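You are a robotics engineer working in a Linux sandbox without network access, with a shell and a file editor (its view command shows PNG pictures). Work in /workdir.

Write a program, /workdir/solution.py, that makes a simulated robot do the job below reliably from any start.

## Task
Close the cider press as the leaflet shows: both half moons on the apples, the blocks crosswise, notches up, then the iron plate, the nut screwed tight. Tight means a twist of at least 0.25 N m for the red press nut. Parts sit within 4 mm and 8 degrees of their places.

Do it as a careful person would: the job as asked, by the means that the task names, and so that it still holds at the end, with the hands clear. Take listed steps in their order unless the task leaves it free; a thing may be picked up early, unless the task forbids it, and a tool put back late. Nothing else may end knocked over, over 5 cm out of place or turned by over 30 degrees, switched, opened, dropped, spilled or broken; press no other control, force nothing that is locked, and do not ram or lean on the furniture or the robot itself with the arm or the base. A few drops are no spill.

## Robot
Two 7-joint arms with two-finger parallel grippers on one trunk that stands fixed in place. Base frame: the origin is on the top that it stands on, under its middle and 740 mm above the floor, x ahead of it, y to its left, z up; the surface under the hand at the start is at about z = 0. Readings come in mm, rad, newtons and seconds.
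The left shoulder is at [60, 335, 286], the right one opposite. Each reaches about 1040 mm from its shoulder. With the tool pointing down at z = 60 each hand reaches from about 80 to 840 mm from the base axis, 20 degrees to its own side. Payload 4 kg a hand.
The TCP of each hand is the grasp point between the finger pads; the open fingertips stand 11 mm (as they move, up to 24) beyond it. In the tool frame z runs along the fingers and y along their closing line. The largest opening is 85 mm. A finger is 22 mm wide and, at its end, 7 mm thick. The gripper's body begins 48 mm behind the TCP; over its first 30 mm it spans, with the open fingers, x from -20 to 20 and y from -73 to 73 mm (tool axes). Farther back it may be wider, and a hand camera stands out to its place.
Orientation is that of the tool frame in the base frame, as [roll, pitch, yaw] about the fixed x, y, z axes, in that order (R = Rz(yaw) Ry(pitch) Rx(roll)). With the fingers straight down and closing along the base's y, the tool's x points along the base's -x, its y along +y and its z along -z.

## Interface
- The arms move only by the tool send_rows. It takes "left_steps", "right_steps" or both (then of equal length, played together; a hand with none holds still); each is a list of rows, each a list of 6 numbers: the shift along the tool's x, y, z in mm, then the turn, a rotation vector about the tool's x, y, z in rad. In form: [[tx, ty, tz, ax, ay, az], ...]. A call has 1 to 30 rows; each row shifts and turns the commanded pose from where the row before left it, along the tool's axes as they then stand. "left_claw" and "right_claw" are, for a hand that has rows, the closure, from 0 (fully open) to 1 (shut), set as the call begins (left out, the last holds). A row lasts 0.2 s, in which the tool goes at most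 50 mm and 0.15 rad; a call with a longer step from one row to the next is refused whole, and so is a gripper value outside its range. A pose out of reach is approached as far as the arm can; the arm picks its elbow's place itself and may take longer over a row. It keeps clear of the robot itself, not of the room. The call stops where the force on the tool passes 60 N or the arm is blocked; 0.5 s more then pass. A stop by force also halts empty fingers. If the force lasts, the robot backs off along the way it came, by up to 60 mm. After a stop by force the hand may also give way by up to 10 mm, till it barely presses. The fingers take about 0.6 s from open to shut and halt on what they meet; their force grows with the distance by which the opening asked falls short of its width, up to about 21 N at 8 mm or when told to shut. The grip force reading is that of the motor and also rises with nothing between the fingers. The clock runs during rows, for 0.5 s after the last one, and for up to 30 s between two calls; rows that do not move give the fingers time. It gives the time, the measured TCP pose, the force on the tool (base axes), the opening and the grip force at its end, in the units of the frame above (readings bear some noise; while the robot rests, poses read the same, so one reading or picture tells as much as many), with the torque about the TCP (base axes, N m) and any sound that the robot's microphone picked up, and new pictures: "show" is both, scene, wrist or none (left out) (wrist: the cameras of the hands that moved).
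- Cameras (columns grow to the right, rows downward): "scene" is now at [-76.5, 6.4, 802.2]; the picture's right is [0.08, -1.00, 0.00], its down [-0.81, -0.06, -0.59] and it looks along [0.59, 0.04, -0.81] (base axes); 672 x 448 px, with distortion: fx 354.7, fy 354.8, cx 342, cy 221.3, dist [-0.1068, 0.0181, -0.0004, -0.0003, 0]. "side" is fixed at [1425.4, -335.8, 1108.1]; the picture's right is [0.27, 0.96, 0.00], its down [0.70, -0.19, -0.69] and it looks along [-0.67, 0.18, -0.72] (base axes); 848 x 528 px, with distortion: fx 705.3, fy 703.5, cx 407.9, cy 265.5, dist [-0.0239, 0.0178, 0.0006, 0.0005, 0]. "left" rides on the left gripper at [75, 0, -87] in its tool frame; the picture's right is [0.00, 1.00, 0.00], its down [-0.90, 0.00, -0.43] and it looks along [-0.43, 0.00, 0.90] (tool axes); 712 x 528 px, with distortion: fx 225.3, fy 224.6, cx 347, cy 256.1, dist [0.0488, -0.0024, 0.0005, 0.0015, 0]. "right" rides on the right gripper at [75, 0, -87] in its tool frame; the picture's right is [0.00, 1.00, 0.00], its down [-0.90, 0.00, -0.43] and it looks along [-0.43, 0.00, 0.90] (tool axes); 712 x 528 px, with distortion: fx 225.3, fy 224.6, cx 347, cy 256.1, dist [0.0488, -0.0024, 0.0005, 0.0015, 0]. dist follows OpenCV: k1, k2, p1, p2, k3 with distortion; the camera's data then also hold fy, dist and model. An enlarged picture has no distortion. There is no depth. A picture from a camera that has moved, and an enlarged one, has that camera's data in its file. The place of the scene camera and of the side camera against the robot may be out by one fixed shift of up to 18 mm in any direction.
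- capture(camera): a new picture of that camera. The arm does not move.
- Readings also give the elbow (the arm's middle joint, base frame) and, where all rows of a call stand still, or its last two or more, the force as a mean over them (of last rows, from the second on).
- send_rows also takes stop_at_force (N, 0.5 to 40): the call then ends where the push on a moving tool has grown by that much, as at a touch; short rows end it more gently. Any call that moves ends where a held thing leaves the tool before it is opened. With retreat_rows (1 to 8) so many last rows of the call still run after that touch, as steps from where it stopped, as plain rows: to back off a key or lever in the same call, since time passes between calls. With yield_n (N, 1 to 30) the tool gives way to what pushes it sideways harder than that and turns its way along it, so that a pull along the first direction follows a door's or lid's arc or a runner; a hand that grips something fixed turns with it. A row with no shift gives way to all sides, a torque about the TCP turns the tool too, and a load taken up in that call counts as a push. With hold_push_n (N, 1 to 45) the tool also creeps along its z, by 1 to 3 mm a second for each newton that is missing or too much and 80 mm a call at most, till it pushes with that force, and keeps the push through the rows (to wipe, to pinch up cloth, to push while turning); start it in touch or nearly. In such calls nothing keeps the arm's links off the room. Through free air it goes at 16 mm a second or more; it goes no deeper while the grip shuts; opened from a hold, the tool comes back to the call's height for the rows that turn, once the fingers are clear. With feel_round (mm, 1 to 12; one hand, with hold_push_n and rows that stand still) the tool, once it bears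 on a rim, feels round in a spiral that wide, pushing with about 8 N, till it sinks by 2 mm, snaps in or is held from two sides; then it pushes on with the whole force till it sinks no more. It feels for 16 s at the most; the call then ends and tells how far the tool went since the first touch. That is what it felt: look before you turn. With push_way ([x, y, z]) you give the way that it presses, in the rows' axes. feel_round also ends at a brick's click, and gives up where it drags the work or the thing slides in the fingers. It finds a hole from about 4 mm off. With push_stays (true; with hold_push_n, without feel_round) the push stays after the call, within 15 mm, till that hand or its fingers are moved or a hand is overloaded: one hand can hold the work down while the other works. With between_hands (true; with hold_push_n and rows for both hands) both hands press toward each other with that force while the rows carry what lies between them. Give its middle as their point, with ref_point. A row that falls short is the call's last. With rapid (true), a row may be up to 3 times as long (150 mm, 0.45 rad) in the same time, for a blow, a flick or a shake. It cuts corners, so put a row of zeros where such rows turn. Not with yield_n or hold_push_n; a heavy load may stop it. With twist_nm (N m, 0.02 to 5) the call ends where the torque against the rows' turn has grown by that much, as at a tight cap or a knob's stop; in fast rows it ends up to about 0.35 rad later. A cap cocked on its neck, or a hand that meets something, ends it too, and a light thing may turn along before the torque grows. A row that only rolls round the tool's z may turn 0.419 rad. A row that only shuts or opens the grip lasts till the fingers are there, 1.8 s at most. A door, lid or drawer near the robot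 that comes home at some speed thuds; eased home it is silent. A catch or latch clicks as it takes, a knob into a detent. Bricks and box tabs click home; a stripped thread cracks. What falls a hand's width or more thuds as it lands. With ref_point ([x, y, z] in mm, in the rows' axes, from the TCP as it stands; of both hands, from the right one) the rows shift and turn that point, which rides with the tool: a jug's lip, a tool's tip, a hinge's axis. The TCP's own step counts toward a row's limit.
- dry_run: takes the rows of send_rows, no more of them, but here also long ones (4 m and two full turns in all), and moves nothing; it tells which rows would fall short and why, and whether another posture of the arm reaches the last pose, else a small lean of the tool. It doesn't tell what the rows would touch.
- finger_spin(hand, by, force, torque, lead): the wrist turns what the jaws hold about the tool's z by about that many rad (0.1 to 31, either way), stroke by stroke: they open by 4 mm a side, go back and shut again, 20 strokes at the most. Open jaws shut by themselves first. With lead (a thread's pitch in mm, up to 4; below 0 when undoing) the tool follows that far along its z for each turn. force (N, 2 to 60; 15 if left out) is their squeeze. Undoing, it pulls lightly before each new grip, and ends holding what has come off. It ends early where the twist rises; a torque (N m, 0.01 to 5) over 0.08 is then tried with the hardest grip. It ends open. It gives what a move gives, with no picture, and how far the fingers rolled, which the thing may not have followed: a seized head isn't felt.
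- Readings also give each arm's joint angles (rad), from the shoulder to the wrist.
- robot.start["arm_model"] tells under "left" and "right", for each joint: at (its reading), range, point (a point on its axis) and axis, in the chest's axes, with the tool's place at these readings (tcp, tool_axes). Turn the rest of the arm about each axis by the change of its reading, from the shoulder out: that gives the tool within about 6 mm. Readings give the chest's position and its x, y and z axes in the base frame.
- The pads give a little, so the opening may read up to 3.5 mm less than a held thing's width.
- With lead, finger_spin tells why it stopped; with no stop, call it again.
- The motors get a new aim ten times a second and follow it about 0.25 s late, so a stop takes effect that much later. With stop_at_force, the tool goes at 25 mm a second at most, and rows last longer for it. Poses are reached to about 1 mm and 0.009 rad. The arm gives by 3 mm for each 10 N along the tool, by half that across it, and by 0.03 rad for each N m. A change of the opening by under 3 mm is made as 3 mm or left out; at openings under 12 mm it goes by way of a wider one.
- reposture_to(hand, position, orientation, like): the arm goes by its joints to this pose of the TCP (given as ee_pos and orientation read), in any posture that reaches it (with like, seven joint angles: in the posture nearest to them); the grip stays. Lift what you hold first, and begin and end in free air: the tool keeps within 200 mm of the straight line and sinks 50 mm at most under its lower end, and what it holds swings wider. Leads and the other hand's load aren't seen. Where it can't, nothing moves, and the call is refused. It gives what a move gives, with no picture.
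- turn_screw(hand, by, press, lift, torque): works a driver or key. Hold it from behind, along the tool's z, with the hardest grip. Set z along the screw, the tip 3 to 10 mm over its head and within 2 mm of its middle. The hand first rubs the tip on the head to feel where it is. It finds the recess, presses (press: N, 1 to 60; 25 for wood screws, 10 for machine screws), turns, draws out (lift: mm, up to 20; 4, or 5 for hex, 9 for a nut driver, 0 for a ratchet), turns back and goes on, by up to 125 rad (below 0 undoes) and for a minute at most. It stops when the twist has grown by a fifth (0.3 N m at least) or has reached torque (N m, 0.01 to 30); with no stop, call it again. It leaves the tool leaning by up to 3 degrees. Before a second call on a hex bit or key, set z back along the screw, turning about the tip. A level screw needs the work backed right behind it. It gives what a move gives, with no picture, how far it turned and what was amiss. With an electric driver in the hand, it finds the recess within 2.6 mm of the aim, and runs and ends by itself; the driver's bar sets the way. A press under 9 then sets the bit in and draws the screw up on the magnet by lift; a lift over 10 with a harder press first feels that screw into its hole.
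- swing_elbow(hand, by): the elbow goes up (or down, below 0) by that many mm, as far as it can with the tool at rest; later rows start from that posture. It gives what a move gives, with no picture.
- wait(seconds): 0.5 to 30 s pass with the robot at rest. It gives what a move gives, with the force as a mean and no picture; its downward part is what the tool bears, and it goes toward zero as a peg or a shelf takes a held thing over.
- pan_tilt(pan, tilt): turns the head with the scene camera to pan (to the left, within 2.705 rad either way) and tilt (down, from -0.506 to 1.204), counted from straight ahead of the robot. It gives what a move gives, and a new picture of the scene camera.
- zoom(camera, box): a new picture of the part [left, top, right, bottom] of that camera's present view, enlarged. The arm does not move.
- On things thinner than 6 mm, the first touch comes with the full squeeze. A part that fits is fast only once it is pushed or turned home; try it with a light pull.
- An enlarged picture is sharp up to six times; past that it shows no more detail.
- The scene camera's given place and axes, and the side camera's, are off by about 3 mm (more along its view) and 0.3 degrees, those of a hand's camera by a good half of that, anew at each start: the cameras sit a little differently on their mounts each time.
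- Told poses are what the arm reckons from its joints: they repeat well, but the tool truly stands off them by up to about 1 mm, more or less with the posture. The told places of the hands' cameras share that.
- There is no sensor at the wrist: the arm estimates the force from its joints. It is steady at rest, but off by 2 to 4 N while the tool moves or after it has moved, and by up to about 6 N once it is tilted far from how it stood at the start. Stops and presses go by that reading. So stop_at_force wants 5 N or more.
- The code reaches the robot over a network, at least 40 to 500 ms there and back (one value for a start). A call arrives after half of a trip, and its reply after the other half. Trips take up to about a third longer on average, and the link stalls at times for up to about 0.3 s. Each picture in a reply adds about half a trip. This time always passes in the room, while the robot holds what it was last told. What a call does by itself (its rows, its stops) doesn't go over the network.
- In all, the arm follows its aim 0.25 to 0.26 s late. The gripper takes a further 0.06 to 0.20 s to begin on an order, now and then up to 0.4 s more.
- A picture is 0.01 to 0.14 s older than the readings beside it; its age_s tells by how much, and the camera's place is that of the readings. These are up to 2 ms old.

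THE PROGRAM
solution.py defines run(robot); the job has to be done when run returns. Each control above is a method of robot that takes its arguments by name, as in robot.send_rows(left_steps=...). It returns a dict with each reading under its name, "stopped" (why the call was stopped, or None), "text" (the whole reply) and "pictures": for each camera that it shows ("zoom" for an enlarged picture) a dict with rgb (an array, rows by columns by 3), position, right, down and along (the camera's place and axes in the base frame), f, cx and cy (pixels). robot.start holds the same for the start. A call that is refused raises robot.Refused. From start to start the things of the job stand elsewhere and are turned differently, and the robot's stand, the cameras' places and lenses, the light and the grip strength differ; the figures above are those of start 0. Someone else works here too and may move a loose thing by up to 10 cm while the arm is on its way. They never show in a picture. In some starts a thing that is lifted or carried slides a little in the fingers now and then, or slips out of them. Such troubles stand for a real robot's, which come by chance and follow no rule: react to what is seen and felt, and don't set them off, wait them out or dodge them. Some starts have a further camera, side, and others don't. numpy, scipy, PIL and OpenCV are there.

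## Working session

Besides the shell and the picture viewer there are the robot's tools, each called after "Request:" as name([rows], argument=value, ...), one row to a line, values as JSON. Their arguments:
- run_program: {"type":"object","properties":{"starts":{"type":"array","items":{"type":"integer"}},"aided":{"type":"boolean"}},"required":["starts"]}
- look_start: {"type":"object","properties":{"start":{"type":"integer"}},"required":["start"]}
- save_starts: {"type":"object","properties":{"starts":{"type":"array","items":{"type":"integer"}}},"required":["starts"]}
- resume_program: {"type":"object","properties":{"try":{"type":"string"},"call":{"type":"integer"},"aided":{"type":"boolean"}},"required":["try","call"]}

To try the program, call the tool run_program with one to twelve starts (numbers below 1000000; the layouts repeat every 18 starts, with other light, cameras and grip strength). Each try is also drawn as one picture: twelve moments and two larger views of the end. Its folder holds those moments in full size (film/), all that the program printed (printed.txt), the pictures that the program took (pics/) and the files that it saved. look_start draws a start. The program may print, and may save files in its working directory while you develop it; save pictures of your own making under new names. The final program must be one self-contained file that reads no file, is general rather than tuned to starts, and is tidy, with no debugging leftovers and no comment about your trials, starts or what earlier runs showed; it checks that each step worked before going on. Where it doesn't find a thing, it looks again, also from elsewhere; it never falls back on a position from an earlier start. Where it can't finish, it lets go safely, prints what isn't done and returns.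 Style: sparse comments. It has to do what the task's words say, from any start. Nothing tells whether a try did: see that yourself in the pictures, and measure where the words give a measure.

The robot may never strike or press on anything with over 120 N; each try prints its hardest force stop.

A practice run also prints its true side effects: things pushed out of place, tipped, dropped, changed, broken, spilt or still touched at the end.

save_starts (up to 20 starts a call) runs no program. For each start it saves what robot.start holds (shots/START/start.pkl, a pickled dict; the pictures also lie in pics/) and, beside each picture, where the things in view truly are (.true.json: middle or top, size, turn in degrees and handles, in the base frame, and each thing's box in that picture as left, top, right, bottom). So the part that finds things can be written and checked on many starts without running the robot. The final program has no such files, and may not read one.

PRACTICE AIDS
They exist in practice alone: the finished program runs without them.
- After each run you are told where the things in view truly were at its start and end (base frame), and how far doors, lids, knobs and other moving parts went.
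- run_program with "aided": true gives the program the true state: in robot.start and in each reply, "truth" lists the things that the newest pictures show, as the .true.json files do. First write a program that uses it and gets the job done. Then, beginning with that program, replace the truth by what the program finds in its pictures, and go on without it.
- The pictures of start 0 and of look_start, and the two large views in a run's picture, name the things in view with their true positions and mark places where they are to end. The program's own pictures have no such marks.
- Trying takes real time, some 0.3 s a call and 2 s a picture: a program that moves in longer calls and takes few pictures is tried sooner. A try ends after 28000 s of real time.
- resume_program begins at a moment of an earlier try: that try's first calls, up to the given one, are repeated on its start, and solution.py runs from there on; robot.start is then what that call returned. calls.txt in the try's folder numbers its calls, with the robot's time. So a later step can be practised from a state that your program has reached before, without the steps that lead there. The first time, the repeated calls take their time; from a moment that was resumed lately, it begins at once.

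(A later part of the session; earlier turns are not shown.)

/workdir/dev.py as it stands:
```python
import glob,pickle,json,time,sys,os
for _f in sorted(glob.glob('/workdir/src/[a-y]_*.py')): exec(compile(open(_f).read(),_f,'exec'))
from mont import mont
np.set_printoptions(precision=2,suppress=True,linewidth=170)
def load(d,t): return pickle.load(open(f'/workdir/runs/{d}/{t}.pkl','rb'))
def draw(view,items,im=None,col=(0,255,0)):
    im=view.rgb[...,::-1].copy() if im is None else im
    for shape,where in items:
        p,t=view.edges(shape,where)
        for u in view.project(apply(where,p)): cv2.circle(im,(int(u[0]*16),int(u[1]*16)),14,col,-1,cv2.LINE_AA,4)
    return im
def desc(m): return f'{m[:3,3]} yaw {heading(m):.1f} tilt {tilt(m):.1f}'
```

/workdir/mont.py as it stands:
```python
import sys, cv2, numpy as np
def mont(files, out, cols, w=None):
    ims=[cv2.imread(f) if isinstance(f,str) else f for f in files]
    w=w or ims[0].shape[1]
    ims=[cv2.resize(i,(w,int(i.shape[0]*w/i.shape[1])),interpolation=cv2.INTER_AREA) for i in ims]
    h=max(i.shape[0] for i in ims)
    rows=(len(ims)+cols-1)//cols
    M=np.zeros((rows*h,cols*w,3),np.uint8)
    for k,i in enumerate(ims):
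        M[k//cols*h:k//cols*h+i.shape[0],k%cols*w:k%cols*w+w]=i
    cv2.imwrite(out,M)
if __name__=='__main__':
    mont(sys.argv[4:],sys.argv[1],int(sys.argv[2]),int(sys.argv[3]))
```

Request:
run_program(starts=[0,1,2,5,6,10,12,13], aided=true)

```text
start 0: the program ran to its end; ended at 60 s after 24 calls; force stops 0; side effects: none; picture: runs/006_start0/film.png
truly, at the start (base frame, mm): cider press middle [436.0, -103.0, 135.0], turned 135.0 degrees; half moon plate middle [560.0, 34.0, 28.0], turned -35.0 degrees; half moon plate middle [434.0, 156.0, 28.0], turned -94.0 degrees; oak block middle [676.0, -82.0, 24.0], turned 135.0 degrees; oak block middle [637.0, -121.0, 24.0], turned 135.0 degrees; oak block middle [573.0, -205.0, 24.0], turned 3.0 degrees; oak block middle [771.0, -177.0, 24.0], turned 135.0 degrees; oak block middle [609.0, -288.0, 24.0], turned -126.0 degrees; oak block middle [728.0, -256.0, 24.0], turned 36.0 degrees; iron pressure plate middle [323.0, 49.0, 25.0], turned 29.0 degrees; red press nut middle [309.0, 284.0, 18.0], turned -165.0 degrees; press board middle [461.0, -78.0, 6.0], turned 135.0 degrees
truly, at the end (base frame, mm): cider press middle [436.0, -103.0, 135.0], turned 135.0 degrees; half moon plate middle [560.0, 34.0, 28.0], turned -35.0 degrees; half moon plate middle [434.0, 156.0, 28.0], turned -94.0 degrees; oak block middle [676.0, -82.0, 24.0], turned 135.0 degrees; oak block middle [637.0, -121.0, 24.0], turned 135.0 degrees; oak block middle [573.0, -205.0, 24.0], turned 3.0 degrees; oak block middle [771.0, -177.0, 24.0], turned 135.0 degrees; oak block middle [609.0, -288.0, 24.0], turned -126.0 degrees; oak block middle [728.0, -256.0, 24.0], turned 36.0 degrees; iron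 pressure plate middle [323.0, 49.0, 25.0], turned 29.0 degrees; red press nut middle [309.0, 284.0, 18.0], turned -165.0 degrees; leaflet middle [443.0, -528.0, 133.0], turned 149.0 degrees
left park dt 7.6 err [0.91 0.23] q [-0.59  0.23  0.    1.3  -0.    1.62  0.6 ] dq [ 0.11 -0.    0.15  0.   -0.03  0.    0.04] strain 0.0 elbow 694.9
right park dt 8.0 err [0.44 0.38] q [-0.59  0.23  0.    1.29 -0.    1.62  0.6 ] dq [ 0.23 -0.    0.31  0.01 -0.06  0.    0.06] strain 0.0 elbow 695.1
left press0 dt 5.4 err [1.82 0.22] q [ 0.87  0.45  0.    1.12 -0.    1.56  0.01] dq [-0.17  0.02 -0.3  -0.02  0.13  0.01 -0.1 ] strain 0.0 elbow 660.1
left press1 dt 3.8 err [0.41 0.18] q [ 0.66  0.16  0.    1.68 -0.11  0.89  1.84] dq [-0.54  0.05 -0.66 -0.02  0.21 -0.   -0.18] strain 0.0 elbow 697.9
left press2 dt 6.9 err [1.13 0.3 ] q [ 1.07  0.16  0.    1.69  0.1   0.89 -1.81] dq [-0.18  0.01 -0.21 -0.01  0.06  0.01 -0.05] strain 0.0 elbow 700.9
left survey dt 2.0 err [1.01 0.23] q [ 0.92  0.04  0.01  1.48 -0.    1.62 -1.78] dq [-0.14  0.   -0.15 -0.    0.01 -0.   -0.  ] strain 0.0 elbow 706.0
left park dt 4.5 err [1.22 0.12] q [-0.59  0.23  0.    1.3  -0.    1.62  0.6 ] dq [ 0.27 -0.    0.36  0.01 -0.08  0.    0.08] strain 0.0 elbow 695.0
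right press0 dt 3.8 err [0.99 0.15] q [ 0.54  0.1   0.01  1.6  -0.    1.43  0.02] dq [-0.16  0.01 -0.18 -0.    0.02  0.   -0.02] strain 0.0 elbow 704.1
right press1 dt 3.5 err [1.02 0.25] q [ 0.87 -0.18  0.01  2.02  0.16  0.91 -1.95] dq [-0.44 -0.01 -0.35 -0.01 -0.12 -0.01  0.13] strain 0.0 elbow 698.9
right press2 dt 6.2 err [1.03 0.33] q [ 0.22 -0.17  0.02  2.01 -0.17  0.91  2.  ] dq [ 0.69 -0.05  0.53  0.01  0.22 -0.01 -0.24] strain 0.0 elbow 697.2
right survey dt 2.7 err [1.27 0.34] q [ 0.03  0.49  0.    0.9  -0.03  1.54  2.23] dq [ 0.31  0.04  0.67  0.02 -0.37  0.05  0.21] strain 0.0 elbow 648.2
right park dt 5.4 err [0.98 0.24] q [-0.59  0.23  0.    1.29 -0.    1.62  0.6 ] dq [ 0.84  0.17  1.32  0.03 -0.39  0.09  0.41] strain 0.0 elbow 671.0

start 1: the program ran to its end; ended at 64 s after 25 calls; force stops 0; side effects: none; picture: runs/006_start1/film.png
truly, at the start (base frame, mm): cider press middle [505.0, -103.0, 135.0], turned 135.0 degrees; half moon plate middle [544.0, 84.0, 28.0], turned 135.0 degrees; half moon plate middle [426.0, 201.0, 28.0], turned 135.0 degrees; oak block middle [746.0, -81.0, 24.0], turned 135.0 degrees; oak block middle [707.0, -120.0, 24.0], turned 135.0 degrees; oak block middle [647.0, -253.0, 24.0], turned 28.0 degrees; oak block middle [866.0, -183.0, 24.0], turned -18.0 degrees; oak block middle [787.0, -313.0, 24.0], turned -50.0 degrees; oak block middle [713.0, -332.0, 24.0], turned 121.0 degrees; iron pressure plate middle [362.0, 10.0, 25.0], turned 164.0 degrees; red press nut middle [252.0, 120.0, 24.0], turned -70.0 degrees; press board middle [530.0, -78.0, 6.0], turned 135.0 degrees; leaflet middle [452.0, -508.0, 133.0], turned 142.0 degrees
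truly, at the end (base frame, mm): cider press middle [505.0, -103.0, 135.0], turned 135.0 degrees; half moon plate middle [544.0, 84.0, 28.0], turned 135.0 degrees; half moon plate middle [426.0, 201.0, 28.0], turned 135.0 degrees; oak block middle [746.0, -81.0, 24.0], turned 135.0 degrees; oak block middle [707.0, -120.0, 24.0], turned 135.0 degrees; oak block middle [647.0, -253.0, 24.0], turned 28.0 degrees; oak block middle [866.0, -183.0, 24.0], turned -18.0 degrees; oak block middle [787.0, -313.0, 24.0], turned -50.0 degrees; oak block middle [713.0, -332.0, 24.0], turned 121.0 degrees; iron pressure plate middle [362.0, 10.0, 25.0], turned 164.0 degrees; red press nut middle [252.0, 120.0, 24.0], turned -70.0 degrees; leaflet middle [452.0, -508.0, 133.0], turned 142.0 degrees
left park dt 7.7 err [0.77 0.24] q [-0.59  0.23  0.    1.29 -0.    1.62  0.6 ] dq [ 0.45  0.01  0.61  0.02 -0.14  0.01  0.14] strain 0.0 elbow 693.0
right park dt 7.8 err [1.23 0.36] q [-0.59  0.23  0.    1.29 -0.    1.62  0.6 ] dq [-0.23  0.02 -0.32 -0.01  0.08  0.   -0.08] strain 0.0 elbow 694.0
left press0 dt 7.8 err [0.43 0.43] q [ 0.78  0.59  0.    0.9  -0.    1.65  0.01] dq [ 0.1  -0.    0.21  0.   -0.12  0.    0.07] strain 0.0 elbow 636.1
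left press1 dt 4.0 err [0.52 0.24] q [ 0.6   0.27  0.    1.55 -0.1   0.92  1.81] dq [-0.11  0.   -0.15 -0.    0.06 -0.01 -0.05] strain 0.0 elbow 691.1
left press2 dt 7.0 err [1.19 0.3 ] q [ 0.96  0.26  0.    1.55  0.09  0.92 -1.78] dq [ 0.32  0.    0.43  0.02 -0.18 -0.    0.15] strain 0.0 elbow 691.1
left survey dt 2.2 err [1.12 0.22] q [ 0.77  0.17  0.    1.33 -0.    1.64 -1.75] dq [ 0.38 -0.    0.48  0.02 -0.08  0.    0.09] strain 0.0 elbow 700.0
left park dt 4.5 err [1.47 0.4 ] q [-0.59  0.23  0.    1.29 -0.    1.62  0.6 ] dq [ 0.53  0.03  0.73  0.02 -0.17  0.02  0.17] strain 0.0 elbow 690.9
right press0 dt 3.9 err [1.19 0.25] q [ 0.46  0.25  0.    1.43 -0.    1.47  0.02] dq [-0.48  0.06 -0.68 -0.02  0.19  0.02 -0.19] strain 0.0 elbow 686.9
right press1 dt 4.0 err [0.76 0.31] q [ 0.73 -0.03  0.01  1.89  0.13  0.88 -1.87] dq [-0.53  0.01 -0.52 -0.01 -0.01 -0.    0.02] strain 0.0 elbow 705.9
right press2 dt 6.2 err [0.56 0.36] q [ 0.2  -0.03  0.01  1.89 -0.15  0.88  1.92] dq [-0.17  0.01 -0.17 -0.01  0.    0.01  0.  ] strain 0.0 elbow 706.0
right survey dt 2.8 err [0.76 0.31] q [ 0.    0.59 -0.    0.76 -0.03  1.59  1.72] dq [-0.01  0.   -0.01 -0.01  0.    0.   -0.  ] strain 0.0 elbow 634.9
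right park dt 6.0 err [0.81 0.19] q [-0.59  0.23  0.    1.29 -0.    1.62  0.6 ] dq [ 0.27 -0.    0.37  0.02 -0.08 -0.    0.08] strain 0.0 elbow 694.9

start 2: the program ran to its end; ended at 77 s after 25 calls; force stops 0; side effects: none; picture: runs/006_start2/film.png
truly, at the start (base frame, mm): cider press middle [441.0, 224.0, 135.0], turned 87.0 degrees; half moon plate middle [605.0, 321.0, 28.0], turned 87.0 degrees; half moon plate middle [642.0, 475.0, 28.0], turned -35.0 degrees; oak block middle [414.0, 43.0, 24.0], turned 132.0 degrees; oak block middle [564.0, 63.0, 24.0], turned 87.0 degrees; oak block middle [636.0, 107.0, 24.0], turned -104.0 degrees; oak block middle [629.0, -88.0, 24.0], turned 113.0 degrees; oak block middle [503.0, -42.0, 24.0], turned 6.0 degrees; oak block middle [460.0, -134.0, 20.0], turned 12.0 degrees; iron pressure plate middle [431.0, 429.0, 25.0], turned 161.0 degrees; red press nut middle [527.0, 579.0, 20.0], turned -108.0 degrees; leaflet middle [165.0, -36.0, 133.0], turned 91.0 degrees; press board middle [476.0, 222.0, 6.0], turned 87.0 degrees
truly, at the end (base frame, mm): cider press middle [441.0, 224.0, 135.0], turned 87.0 degrees; half moon plate middle [605.0, 321.0, 28.0], turned 87.0 degrees; half moon plate middle [642.0, 475.0, 28.0], turned -35.0 degrees; oak block middle [414.0, 43.0, 24.0], turned 132.0 degrees; oak block middle [564.0, 63.0, 24.0], turned 87.0 degrees; oak block middle [636.0, 107.0, 24.0], turned -104.0 degrees; oak block middle [629.0, -88.0, 24.0], turned 113.0 degrees; oak block middle [503.0, -42.0, 24.0], turned 6.0 degrees; oak block middle [460.0, -134.0, 20.0], turned 12.0 degrees; iron pressure plate middle [431.0, 429.0, 25.0], turned 161.0 degrees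; red press nut middle [527.0, 579.0, 20.0], turned -108.0 degrees
odd [-1.09  0.5  -1.68  1.38  0.5   1.79  2.65] [ 0.85  0.17  1.19  1.21 -0.16  1.87 -2.85]
rep 16.6 [ 0.8   0.16  1.12  1.21 -0.15  1.87 -2.87]
left park dt 6.7 err [0.98 0.37] q [-0.59  0.23  0.    1.29 -0.    1.62  0.6 ] dq [ 0.47  0.02  0.64  0.02 -0.15  0.01  0.16] strain 0.0 elbow 693.1
right park dt 7.5 err [0.81 0.23] q [-0.59  0.23  0.    1.29 -0.    1.62  0.6 ] dq [ 0.6   0.05  0.84  0.02 -0.2   0.02  0.21] strain 0.0 elbow 689.0
left press0 dt 3.2 err [0.92 0.33] q [ 0.28  0.    0.01  1.71 -0.    1.43  0.02] dq [ 0.19 -0.01  0.2   0.   -0.   -0.    0.  ] strain 0.0 elbow 707.1
left press1 dt 3.9 err [0.58 0.46] q [-0.12 -0.27  0.02  2.08 -0.2   0.96  2.08] dq [ 0.74 -0.08  0.48  0.01  0.32 -0.02 -0.39] strain 0.0 elbow 681.9
left press2 dt 6.1 err [0.75 0.26] q [ 0.69 -0.28  0.02  2.09  0.19  0.95 -2.03] dq [-0.95 -0.08 -0.59 -0.01 -0.42  0.01  0.51] strain 0.0 elbow 678.0
left survey dt 2.9 err [2.2  0.41] q [-0.15  0.34  0.    1.11 -0.    1.7  -1.18] dq [-0.18  0.03 -0.31 -0.02  0.11  0.01 -0.09] strain 0.0 elbow 680.1
left park dt 3.2 err [1.02 0.59] q [-0.59  0.23  0.    1.29 -0.    1.62  0.6 ] dq [-0.3   0.03 -0.41 -0.01  0.1   0.   -0.09] strain 0.0 elbow 693.1
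right press0 dt 8.2 err [0.8  0.44] q [ 0.98  0.75 -0.    0.61  0.    1.79  0.01] dq [ 0.14  0.01  0.45  0.01 -0.31  0.02  0.12] strain 1.1 elbow 590.9
right press1 dt 3.9 err [1.54 0.36] q [ 1.14  0.37 -0.    1.39  0.08  0.96 -1.76] dq [ 0.54  0.07  0.86  0.02 -0.49  0.06  0.37] strain 0.0 elbow 664.3
right press2 dt 6.2 err [0.23 0.3 ] q [ 0.81  0.37 -0.    1.39 -0.08  0.96  1.78] dq [ 0.08 -0.    0.12  0.   -0.06  0.    0.04] strain 0.0 elbow 677.0
right survey dt 3.9 err [1.26 0.26] q [ 0.52  0.38  0.    1.04 -0.    1.72  0.62] dq [ 0.27  0.01  0.47  0.01 -0.18  0.01  0.14] strain 0.3 elbow 673.0
right park dt 4.4 err [1.97 0.53] q [-0.59  0.23  0.    1.29 -0.    1.62  0.6 ] dq [ 0.6   0.05  0.86  0.02 -0.22  0.03  0.23] strain 0.0 elbow 687.9

start 5: the program ran to its end; ended at 64 s after 23 calls; force stops 0; side effects: none; picture: runs/006_start5/film.png
truly, at the start (base frame, mm): cider press middle [434.0, 270.0, 135.0], turned 90.0 degrees; half moon plate middle [614.0, 293.0, 28.0], turned 96.0 degrees; half moon plate middle [594.0, 541.0, 28.0], turned 90.0 degrees; oak block middle [620.0, 115.0, 24.0], turned 90.0 degrees; oak block middle [434.0, 113.0, 24.0], turned 5.0 degrees; oak block middle [386.0, 38.0, 24.0], turned -155.0 degrees; oak block middle [607.0, -80.0, 23.0], turned 94.0 degrees; oak block middle [538.0, 73.0, 24.0], turned 111.0 degrees; oak block middle [437.0, -85.0, 22.0], turned 146.0 degrees; iron pressure plate middle [466.0, 545.0, 25.0], turned -102.0 degrees; red press nut middle [490.0, 664.0, 12.0], turned -139.0 degrees; leaflet middle [179.0, 24.0, 133.0], turned 91.0 degrees; press board middle [470.0, 270.0, 6.0], turned 90.0 degrees
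truly, at the end (base frame, mm): cider press middle [434.0, 270.0, 135.0], turned 90.0 degrees; half moon plate middle [614.0, 293.0, 28.0], turned 96.0 degrees; half moon plate middle [594.0, 541.0, 28.0], turned 90.0 degrees; oak block middle [620.0, 115.0, 24.0], turned 90.0 degrees; oak block middle [434.0, 113.0, 24.0], turned 5.0 degrees; oak block middle [386.0, 38.0, 24.0], turned -155.0 degrees; oak block middle [607.0, -80.0, 23.0], turned 94.0 degrees; oak block middle [538.0, 73.0, 24.0], turned 111.0 degrees; oak block middle [437.0, -85.0, 22.0], turned 146.0 degrees; iron pressure plate middle [466.0, 545.0, 25.0], turned -102.0 degrees; red press nut middle [490.0, 664.0, 12.0], turned -139.0 degrees
left park dt 6.7 err [0.44 0.12] q [-0.59  0.23  0.    1.29 -0.    1.62  0.6 ] dq [-0.04  0.   -0.06 -0.    0.02  0.   -0.01] strain 0.0 elbow 695.0
right park dt 6.6 err [0.94 0.23] q [-0.6   0.23  0.    1.29 -0.    1.62  0.6 ] dq [ 0.61  0.05  0.86  0.02 -0.21  0.03  0.22] strain 0.0 elbow 688.9
left press0 dt 2.7 err [0.3  0.24] q [ 0.17 -0.04  0.01  1.75  0.    1.43  0.02] dq [-0.37  0.01 -0.36 -0.01 -0.01 -0.    0.02] strain 0.0 elbow 706.0
left press1 dt 4.0 err [0.44 0.25] q [-0.27 -0.31  0.02  2.11 -0.21  0.98  2.12] dq [ 0.14 -0.01  0.1   0.    0.05 -0.01 -0.07] strain 0.0 elbow 685.1
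left press2 dt 6.8 err [0.28 0.31] q [ 0.62 -0.33  0.02  2.11  0.21  0.98 -2.08] dq [-1.66 -0.36 -0.71 -0.02 -0.88  0.29  1.17] strain 0.0 elbow 608.9
left survey dt 4.1 err [1.64 0.27] q [-0.26  0.33  0.    1.11 -0.    1.69 -1.18] dq [-0.43  0.09 -0.77 -0.03  0.3   0.04 -0.24] strain 0.0 elbow 670.8
left park dt 4.6 err [0.93 0.2 ] q [-0.59  0.23  0.    1.29 -0.    1.62  0.6 ] dq [-0.71  0.2  -1.16 -0.03  0.4   0.07 -0.37] strain 0.0 elbow 671.1
right press0 dt 8.5 err [0.09 0.24] q [ 1.02  0.51 -0.    1.11 -0.    1.3   0.01] dq [ 0.23  0.01  0.43  0.01 -0.24  0.02  0.16] strain 0.0 elbow 648.1
right press1 dt 3.8 err [0.98 0.3 ] q [ 1.17  0.45 -0.    1.27  0.07  1.01 -1.74] dq [ 0.46  0.07  0.78  0.02 -0.49  0.06  0.34] strain 0.0 elbow 649.0
right press2 dt 6.3 err [1.28 0.3 ] q [ 0.87  0.46 -0.    1.26 -0.08  1.01  1.76] dq [ 0.01 -0.    0.02  0.01 -0.02 -0.01  0.01] strain 0.0 elbow 664.1
right survey dt 2.8 err [1.95 0.44] q [ 0.52  0.36  0.    1.1  -0.03  1.48  2.25] dq [ 0.02  0.    0.04 -0.01 -0.02  0.01  0.02] strain 0.0 elbow 678.0
right park dt 7.0 err [2.02 0.59] q [-0.6   0.23  0.    1.29 -0.    1.62  0.6 ] dq [ 0.58  0.03  0.81  0.02 -0.19  0.01  0.19] strain 0.0 elbow 690.9

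start 6: the program ran to its end; ended at 61 s after 24 calls; force stops 0; side effects: none; picture: runs/006_start6/film.png
truly, at the start (base frame, mm): cider press middle [509.0, -108.0, 135.0], turned 134.0 degrees; half moon plate middle [552.0, 78.0, 28.0], turned 134.0 degrees; half moon plate middle [437.0, 198.0, 28.0], turned 134.0 degrees; oak block middle [750.0, -91.0, 24.0], turned 134.0 degrees; oak block middle [761.0, -281.0, 24.0], turned -66.0 degrees; oak block middle [671.0, -168.0, 24.0], turned 134.0 degrees; oak block middle [882.0, -164.0, 12.0], turned 135.0 degrees; oak block middle [803.0, -226.0, 24.0], turned 134.0 degrees; oak block middle [614.0, -239.0, 24.0], turned 98.0 degrees; iron pressure plate middle [293.0, 32.0, 25.0], turned 114.0 degrees; red press nut middle [296.0, 197.0, 13.0], turned 111.0 degrees; press board middle [535.0, -83.0, 6.0], turned 134.0 degrees; leaflet middle [418.0, -513.0, 133.0], turned 128.0 degrees
truly, at the end (base frame, mm): cider press middle [509.0, -108.0, 135.0], turned 134.0 degrees; half moon plate middle [552.0, 78.0, 28.0], turned 134.0 degrees; half moon plate middle [437.0, 198.0, 28.0], turned 134.0 degrees; oak block middle [750.0, -91.0, 24.0], turned 134.0 degrees; oak block middle [761.0, -281.0, 24.0], turned -66.0 degrees; oak block middle [671.0, -168.0, 24.0], turned 134.0 degrees; oak block middle [882.0, -164.0, 12.0], turned 135.0 degrees; oak block middle [803.0, -226.0, 24.0], turned 134.0 degrees; oak block middle [614.0, -239.0, 24.0], turned 98.0 degrees; iron pressure plate middle [293.0, 32.0, 25.0], turned 114.0 degrees; red press nut middle [296.0, 197.0, 13.0], turned 111.0 degrees; leaflet middle [418.0, -513.0, 133.0], turned 128.0 degrees
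left park dt 7.7 err [0.41 0.48] q [-0.59  0.23  0.    1.3  -0.    1.62  0.6 ] dq [ 0.25  0.    0.34  0.01 -0.08  0.    0.09] strain 0.0 elbow 695.1
right park dt 8.4 err [0.91 0.25] q [-0.59  0.23  0.    1.29 -0.    1.62  0.6 ] dq [-0.06  0.01 -0.09 -0.01  0.02  0.01 -0.02] strain 0.0 elbow 694.9
left press0 dt 5.7 err [3.26 0.58] q [ 0.78  0.6  -0.    0.87 -0.    1.66  0.01] dq [-0.02  0.01 -0.03 -0.02  0.02  0.01 -0.01] strain 0.0 elbow 628.8
left press1 dt 4.1 err [0.7  0.35] q [ 0.6   0.28  0.    1.53 -0.1   0.92  1.8 ] dq [-0.3   0.03 -0.41 -0.01  0.19 -0.01 -0.15] strain 0.0 elbow 687.0
left press2 dt 6.9 err [0.94 0.22] q [ 0.96  0.28  0.    1.53  0.08  0.92 -1.77] dq [ 0.14 -0.    0.19  0.01 -0.09 -0.    0.07] strain 0.0 elbow 691.0
left survey dt 2.1 err [0.95 0.14] q [ 0.76  0.19  0.    1.31 -0.    1.64 -1.75] dq [ 0.2  -0.    0.25  0.   -0.05  0.    0.05] strain 0.0 elbow 699.1
left park dt 5.1 err [1.22 0.42] q [-0.59  0.23  0.    1.3  -0.    1.62  0.6 ] dq [ 0.39  0.02  0.54  0.01 -0.12  0.01  0.12] strain 0.0 elbow 693.0
right press0 dt 3.3 err [1.83 0.27] q [ 0.45  0.25  0.    1.42 -0.    1.47  0.02] dq [-0.33  0.03 -0.46 -0.    0.13  0.   -0.13] strain 0.0 elbow 691.1
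right press1 dt 4.2 err [0.44 0.32] q [ 0.71 -0.03  0.01  1.89  0.13  0.88 -1.87] dq [-0.38  0.01 -0.37 -0.01 -0.01 -0.    0.02] strain 0.0 elbow 705.9
right press2 dt 6.1 err [0.99 0.46] q [ 0.19 -0.02  0.01  1.88 -0.15  0.88  1.92] dq [-0.04  0.   -0.04 -0.   -0.01  0.    0.01] strain 0.0 elbow 706.9
right survey dt 2.6 err [2.04 0.19] q [-0.01  0.59 -0.    0.75 -0.03  1.59  1.72] dq [ 0.04 -0.01  0.1   0.   -0.06  0.    0.03] strain 0.0 elbow 636.9
right park dt 5.1 err [0.24 0.15] q [-0.59  0.23  0.    1.29 -0.    1.62  0.6 ] dq [ 0.34  0.    0.47  0.01 -0.11  0.01  0.11] strain 0.0 elbow 693.8

start 10: the program ran to its end; ended at 59 s after 23 calls; force stops 0; side effects: none; picture: runs/006_start10/film.png
truly, at the start (base frame, mm): cider press middle [434.0, 220.0, 135.0], turned 90.0 degrees; half moon plate middle [594.0, 325.0, 28.0], turned 90.0 degrees; half moon plate middle [636.0, 500.0, 28.0], turned -122.0 degrees; oak block middle [621.0, 195.0, 24.0], turned 142.0 degrees; oak block middle [586.0, -11.0, 24.0], turned -106.0 degrees; oak block middle [419.0, -54.0, 24.0], turned 0.0 degrees; oak block middle [670.0, -122.0, 12.0], turned 86.0 degrees; oak block middle [403.0, 55.0, 24.0], turned -1.0 degrees; oak block middle [531.0, -101.0, 24.0], turned -174.0 degrees; iron pressure plate middle [417.0, 393.0, 25.0], turned -87.0 degrees; red press nut middle [390.0, 533.0, 24.0], turned -6.0 degrees; leaflet middle [172.0, -21.0, 133.0], turned 90.0 degrees; press board middle [470.0, 220.0, 6.0], turned 90.0 degrees
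truly, at the end (base frame, mm): cider press middle [434.0, 220.0, 135.0], turned 90.0 degrees; half moon plate middle [594.0, 325.0, 28.0], turned 90.0 degrees; half moon plate middle [636.0, 500.0, 28.0], turned -122.0 degrees; oak block middle [621.0, 195.0, 24.0], turned 142.0 degrees; oak block middle [586.0, -11.0, 24.0], turned -106.0 degrees; oak block middle [419.0, -54.0, 24.0], turned 0.0 degrees; oak block middle [670.0, -122.0, 12.0], turned 86.0 degrees; oak block middle [403.0, 55.0, 24.0], turned -1.0 degrees; oak block middle [531.0, -101.0, 24.0], turned -174.0 degrees; iron pressure plate middle [417.0, 393.0, 25.0], turned -87.0 degrees; red press nut middle [390.0, 533.0, 24.0], turned -6.0 degrees
odd [ 1.22 -0.26  0.89  1.66  0.21  1.65  2.81] [ 1.27 -0.24  0.92  1.45  0.2   1.84  2.82]
left park dt 6.0 err [0.62 0.15] q [-0.59  0.23  0.    1.29 -0.    1.62  0.6 ] dq [ 0.82  0.16  1.28  0.02 -0.38  0.08  0.39] strain 0.0 elbow 672.1
right park dt 6.7 err [1.45 0.37] q [-0.59  0.23  0.    1.29 -0.    1.62  0.6 ] dq [ 0.58  0.04  0.81  0.01 -0.2   0.03  0.2 ] strain 0.0 elbow 689.2
left press0 dt 3.2 err [1.04 0.25] q [ 0.3  -0.01  0.01  1.73  0.    1.43  0.02] dq [ 1.2  -0.08  1.12  0.02  0.08  0.01 -0.1 ] strain 0.0 elbow 705.0
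left press1 dt 4.0 err [1.52 0.26] q [-0.11 -0.29  0.02  2.09 -0.2   0.96  2.1 ] dq [ 1.66 -0.45  0.73  0.02  0.93  0.31 -1.17] strain 0.0 elbow 600.0
left press2 dt 6.1 err [1.29 0.12] q [ 0.72 -0.3   0.02  2.1   0.2   0.96 -2.05] dq [-0.27 -0.   -0.18 -0.   -0.1  -0.02  0.13] strain 0.0 elbow 688.1
left survey dt 3.0 err [0.44 0.19] q [-0.16  0.29  0.    1.18 -0.    1.67 -1.18] dq [ 0.17 -0.    0.26  0.01 -0.08  0.    0.07] strain 0.0 elbow 689.0
left park dt 3.6 err [1.27 0.19] q [-0.59  0.23  0.    1.29 -0.    1.62  0.6 ] dq [ 0.13 -0.    0.18  0.   -0.04  0.    0.04] strain 0.0 elbow 695.0
right press0 dt 8.3 err [0.49 0.32] q [ 0.98  0.72 -0.    0.67  0.    1.76  0.01] dq [ 0.13  0.    0.37  0.01 -0.25  0.01  0.12] strain 0.8 elbow 600.9
right press1 dt 3.8 err [0.45 0.17] q [ 1.15  0.35 -0.    1.42  0.08  0.95 -1.76] dq [ 0.52  0.06  0.78  0.02 -0.42  0.04  0.32] strain 0.0 elbow 669.8
right press2 dt 6.5 err [0.7  0.42] q [ 0.81  0.36 -0.    1.42 -0.09  0.96  1.78] dq [ 0.04 -0.    0.06  0.   -0.04  0.    0.03] strain 0.0 elbow 680.0
right survey dt 3.6 err [0.5 0.4] q [ 0.51  0.4   0.    1.02 -0.    1.72  0.62] dq [ 0.24  0.    0.42  0.02 -0.16  0.    0.12] strain 0.4 elbow 673.0
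right park dt 4.3 err [2.53 0.24] q [-0.59  0.23  0.    1.29 -0.    1.62  0.6 ] dq [ 0.59  0.04  0.83  0.01 -0.2   0.03  0.21] strain 0.0 elbow 690.0

start 12: the program ran to its end; ended at 62 s after 24 calls; force stops 0; side effects: none; picture: runs/006_start12/film.png
truly, at the start (base frame, mm): cider press middle [505.0, -32.0, 135.0], turned 135.0 degrees; half moon plate middle [544.0, 155.0, 28.0], turned 135.0 degrees; half moon plate middle [426.0, 272.0, 28.0], turned 135.0 degrees; oak block middle [716.0, 91.0, 12.0], turned 134.0 degrees; oak block middle [754.0, -266.0, 24.0], turned -117.0 degrees; oak block middle [710.0, -68.0, 24.0], turned -130.0 degrees; oak block middle [841.0, -106.0, 24.0], turned 135.0 degrees; oak block middle [802.0, -144.0, 24.0], turned 135.0 degrees; oak block middle [622.0, -212.0, 24.0], turned 171.0 degrees; iron pressure plate middle [357.0, 91.0, 25.0], turned -105.0 degrees; red press nut middle [250.0, 264.0, 12.0], turned -157.0 degrees; leaflet middle [475.0, -422.0, 133.0], turned 131.0 degrees; press board middle [530.0, -7.0, 6.0], turned 135.0 degrees
truly, at the end (base frame, mm): cider press middle [505.0, -32.0, 135.0], turned 135.0 degrees; half moon plate middle [544.0, 155.0, 28.0], turned 135.0 degrees; half moon plate middle [426.0, 272.0, 28.0], turned 135.0 degrees; oak block middle [716.0, 91.0, 12.0], turned 134.0 degrees; oak block middle [754.0, -266.0, 24.0], turned -117.0 degrees; oak block middle [710.0, -68.0, 24.0], turned -130.0 degrees; oak block middle [841.0, -106.0, 24.0], turned 135.0 degrees; oak block middle [802.0, -144.0, 24.0], turned 135.0 degrees; oak block middle [622.0, -212.0, 24.0], turned 171.0 degrees; iron pressure plate middle [357.0, 91.0, 25.0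], turned -105.0 degrees; red press nut middle [250.0, 264.0, 12.0], turned -157.0 degrees; leaflet middle [475.0, -422.0, 133.0], turned 131.0 degrees; spinner crank middle [-26.0, -603.0, 282.0], turned to -0.0 degrees (shut 0.0, open 360.0)
truly, parts that move: spinner crank turns from 0 (shut) to 360 (open) degrees: -0 at the start, -0 to -0 on the way, -0 at the end
left park dt 7.8 err [0.44 0.34] q [-0.59  0.23  0.    1.29 -0.    1.62  0.6 ] dq [ 0.09 -0.    0.11  0.   -0.02 -0.    0.02] strain 0.0 elbow 696.0
right park dt 8.2 err [1.05 0.46] q [-0.59  0.23  0.    1.29 -0.    1.62  0.6 ] dq [ 0.04 -0.    0.05  0.   -0.   -0.    0.01] strain 0.0 elbow 695.0
left press0 dt 5.1 err [0.85 0.23] q [ 0.7   0.45  0.    1.13 -0.    1.56  0.01] dq [-0.15  0.02 -0.27 -0.01  0.12  0.01 -0.09] strain 0.0 elbow 662.1
left press1 dt 4.0 err [0.28 0.23] q [ 0.49  0.16  0.    1.69 -0.12  0.89  1.84] dq [-0.51  0.05 -0.61 -0.02  0.19 -0.   -0.16] strain 0.0 elbow 698.1
left press2 dt 7.1 err [0.77 0.35] q [ 0.9   0.15  0.    1.69  0.1   0.89 -1.81] dq [-0.16  0.01 -0.19 -0.    0.05  0.   -0.04] strain 0.0 elbow 701.1
left survey dt 2.5 err [0.42 0.43] q [ 0.61 -0.    0.01  1.52 -0.    1.62 -1.23] dq [-0.09  0.   -0.1  -0.    0.   -0.   -0.01] strain 0.0 elbow 707.0
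left park dt 4.1 err [2.66 0.54] q [-0.59  0.23  0.    1.29 -0.    1.62  0.6 ] dq [ 0.26  0.01  0.35  0.   -0.08  0.    0.09] strain 0.0 elbow 693.9
right press0 dt 4.7 err [1.33 0.15] q [ 0.58  0.33  0.    1.3  -0.    1.5   0.01] dq [-0.22  0.02 -0.33 -0.01  0.11  0.01 -0.1 ] strain 0.0 elbow 681.2
right press1 dt 4.2 err [0.99 0.34] q [ 0.82  0.05  0.01  1.81  0.11  0.88 -1.84] dq [-0.17  0.   -0.18 -0.    0.02 -0.   -0.02] strain 0.0 elbow 705.8
right press2 dt 6.3 err [1.24 0.21] q [ 0.35  0.05  0.01  1.8  -0.13  0.88  1.89] dq [-0.16  0.01 -0.17 -0.01  0.01 -0.   -0.01] strain 0.0 elbow 706.0
right survey dt 2.8 err [0.61 0.13] q [ 0.11  0.64 -0.    0.67 -0.03  1.63  1.71] dq [-0.   -0.   -0.01 -0.    0.01  0.   -0.  ] strain 0.0 elbow 624.0
right park dt 5.3 err [0.62 0.19] q [-0.59  0.23  0.    1.29 -0.    1.62  0.6 ] dq [ 0.29 -0.    0.39  0.02 -0.08  0.    0.08] strain 0.0 elbow 695.1

start 13: the program ran to its end; ended at 61 s after 23 calls; force stops 0; side effects: none; picture: runs/006_start13/film.png
truly, at the start (base frame, mm): cider press middle [486.0, 334.0, 135.0], turned 89.0 degrees; half moon plate middle [646.0, 437.0, 28.0], turned 89.0 degrees; half moon plate middle [649.0, 603.0, 28.0], turned 89.0 degrees; oak block middle [679.0, 193.0, 24.0], turned 54.0 degrees; oak block middle [614.0, 178.0, 24.0], turned 89.0 degrees; oak block middle [676.0, 311.0, 24.0], turned -159.0 degrees; oak block middle [437.0, 133.0, 24.0], turned -9.0 degrees; oak block middle [612.0, 44.0, 24.0], turned 89.0 degrees; oak block middle [475.0, 64.0, 24.0], turned -157.0 degrees; iron pressure plate middle [426.0, 520.0, 25.0], turned -66.0 degrees; red press nut middle [453.0, 648.0, 24.0], turned 9.0 degrees; leaflet middle [217.0, 22.0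, 133.0], turned 93.0 degrees; press board middle [521.0, 334.0, 6.0], turned 89.0 degrees
truly, at the end (base frame, mm): cider press middle [486.0, 334.0, 135.0], turned 89.0 degrees; half moon plate middle [646.0, 437.0, 28.0], turned 89.0 degrees; half moon plate middle [649.0, 603.0, 28.0], turned 89.0 degrees; oak block middle [679.0, 193.0, 24.0], turned 54.0 degrees; oak block middle [614.0, 178.0, 24.0], turned 89.0 degrees; oak block middle [676.0, 311.0, 24.0], turned -159.0 degrees; oak block middle [437.0, 133.0, 24.0], turned -9.0 degrees; oak block middle [612.0, 44.0, 24.0], turned 89.0 degrees; oak block middle [475.0, 64.0, 24.0], turned -157.0 degrees; iron pressure plate middle [426.0, 520.0, 25.0], turned -66.0 degrees; red press nut middle [453.0, 648.0, 24.0], turned 9.0 degrees
left park dt 6.1 err [0.66 0.23] q [-0.59  0.23  0.    1.29 -0.    1.62  0.6 ] dq [ 0.16  0.    0.22  0.   -0.05  0.    0.05] strain 0.0 elbow 695.1
right park dt 6.6 err [0.85 0.38] q [-0.59  0.23  0.    1.3  -0.    1.62  0.6 ] dq [ 0.63  0.06  0.91  0.02 -0.23  0.03  0.24] strain 0.0 elbow 688.0
left press0 dt 2.3 err [1.03 0.2 ] q [-0.01  0.07  0.01  1.64 -0.    1.43  0.02] dq [-0.02  0.   -0.02 -0.    0.   -0.   -0.  ] strain 0.0 elbow 705.0
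left press1 dt 4.1 err [0.88 0.27] q [-0.35 -0.2   0.02  2.03 -0.18  0.92  2.03] dq [ 0.27 -0.01  0.21  0.    0.08 -0.01 -0.09] strain 0.0 elbow 697.8
left press2 dt 6.5 err [0.63 0.41] q [ 0.35 -0.21  0.02  2.04  0.17  0.92 -1.97] dq [-1.03 -0.09 -0.74 -0.01 -0.39  0.    0.45] strain 0.0 elbow 687.1
left survey dt 3.3 err [1.04 0.29] q [-0.47  0.43  0.    0.97 -0.    1.74  0.01] dq [-0.23  0.04 -0.47 -0.02  0.21  0.02 -0.15] strain 0.6 elbow 661.0
left park dt 2.5 err [1.06 0.39] q [-0.59  0.23  0.    1.29 -0.    1.62  0.6 ] dq [-0.38  0.04 -0.55 -0.01  0.14  0.   -0.14] strain 0.0 elbow 692.1
right press0 dt 8.4 err [1.22 0.44] q [ 1.01  0.77 -0.    0.66 -0.    1.51  0.01] dq [ 0.17  0.01  0.51  0.02 -0.39  0.02  0.15] strain 0.0 elbow 584.8
right press1 dt 3.9 err [0.74 0.43] q [ 1.14  0.67 -0.    0.89  0.06  1.16 -1.71] dq [ 0.33  0.07  0.84  0.02 -0.66  0.09  0.31] strain 0.0 elbow 592.3
right press2 dt 6.5 err [0.88 0.46] q [ 0.88  0.68 -0.    0.89 -0.06  1.16  1.72] dq [ 0.07 -0.    0.17  0.01 -0.14  0.    0.07] strain 0.0 elbow 614.1
right survey dt 2.9 err [1.36 0.34] q [ 0.57  0.59 -0.    0.73 -0.03  1.61  2.22] dq [ 0.06 -0.    0.16  0.   -0.1   0.01  0.05] strain 0.0 elbow 635.0
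right park dt 7.3 err [0.81 0.35] q [-0.59  0.23  0.    1.3  -0.    1.62  0.6 ] dq [ 0.61  0.05  0.86  0.02 -0.21  0.03  0.22] strain 0.0 elbow 688.9
```

```bash
cd /workdir; python3 - <<'E'
from dev import *
ims=[]
for d in ['005_start4','006_start2','006_start6','006_start13']:
    for t in ['left_survey','right_survey','left_press0']:
        try: ims.append(load(d,t)['rgb'][...,::-1].copy())
        except Exception as e: print(e)
mont(ims,'tmp/a.png',3,560)
E
```

```text
(no output)
```

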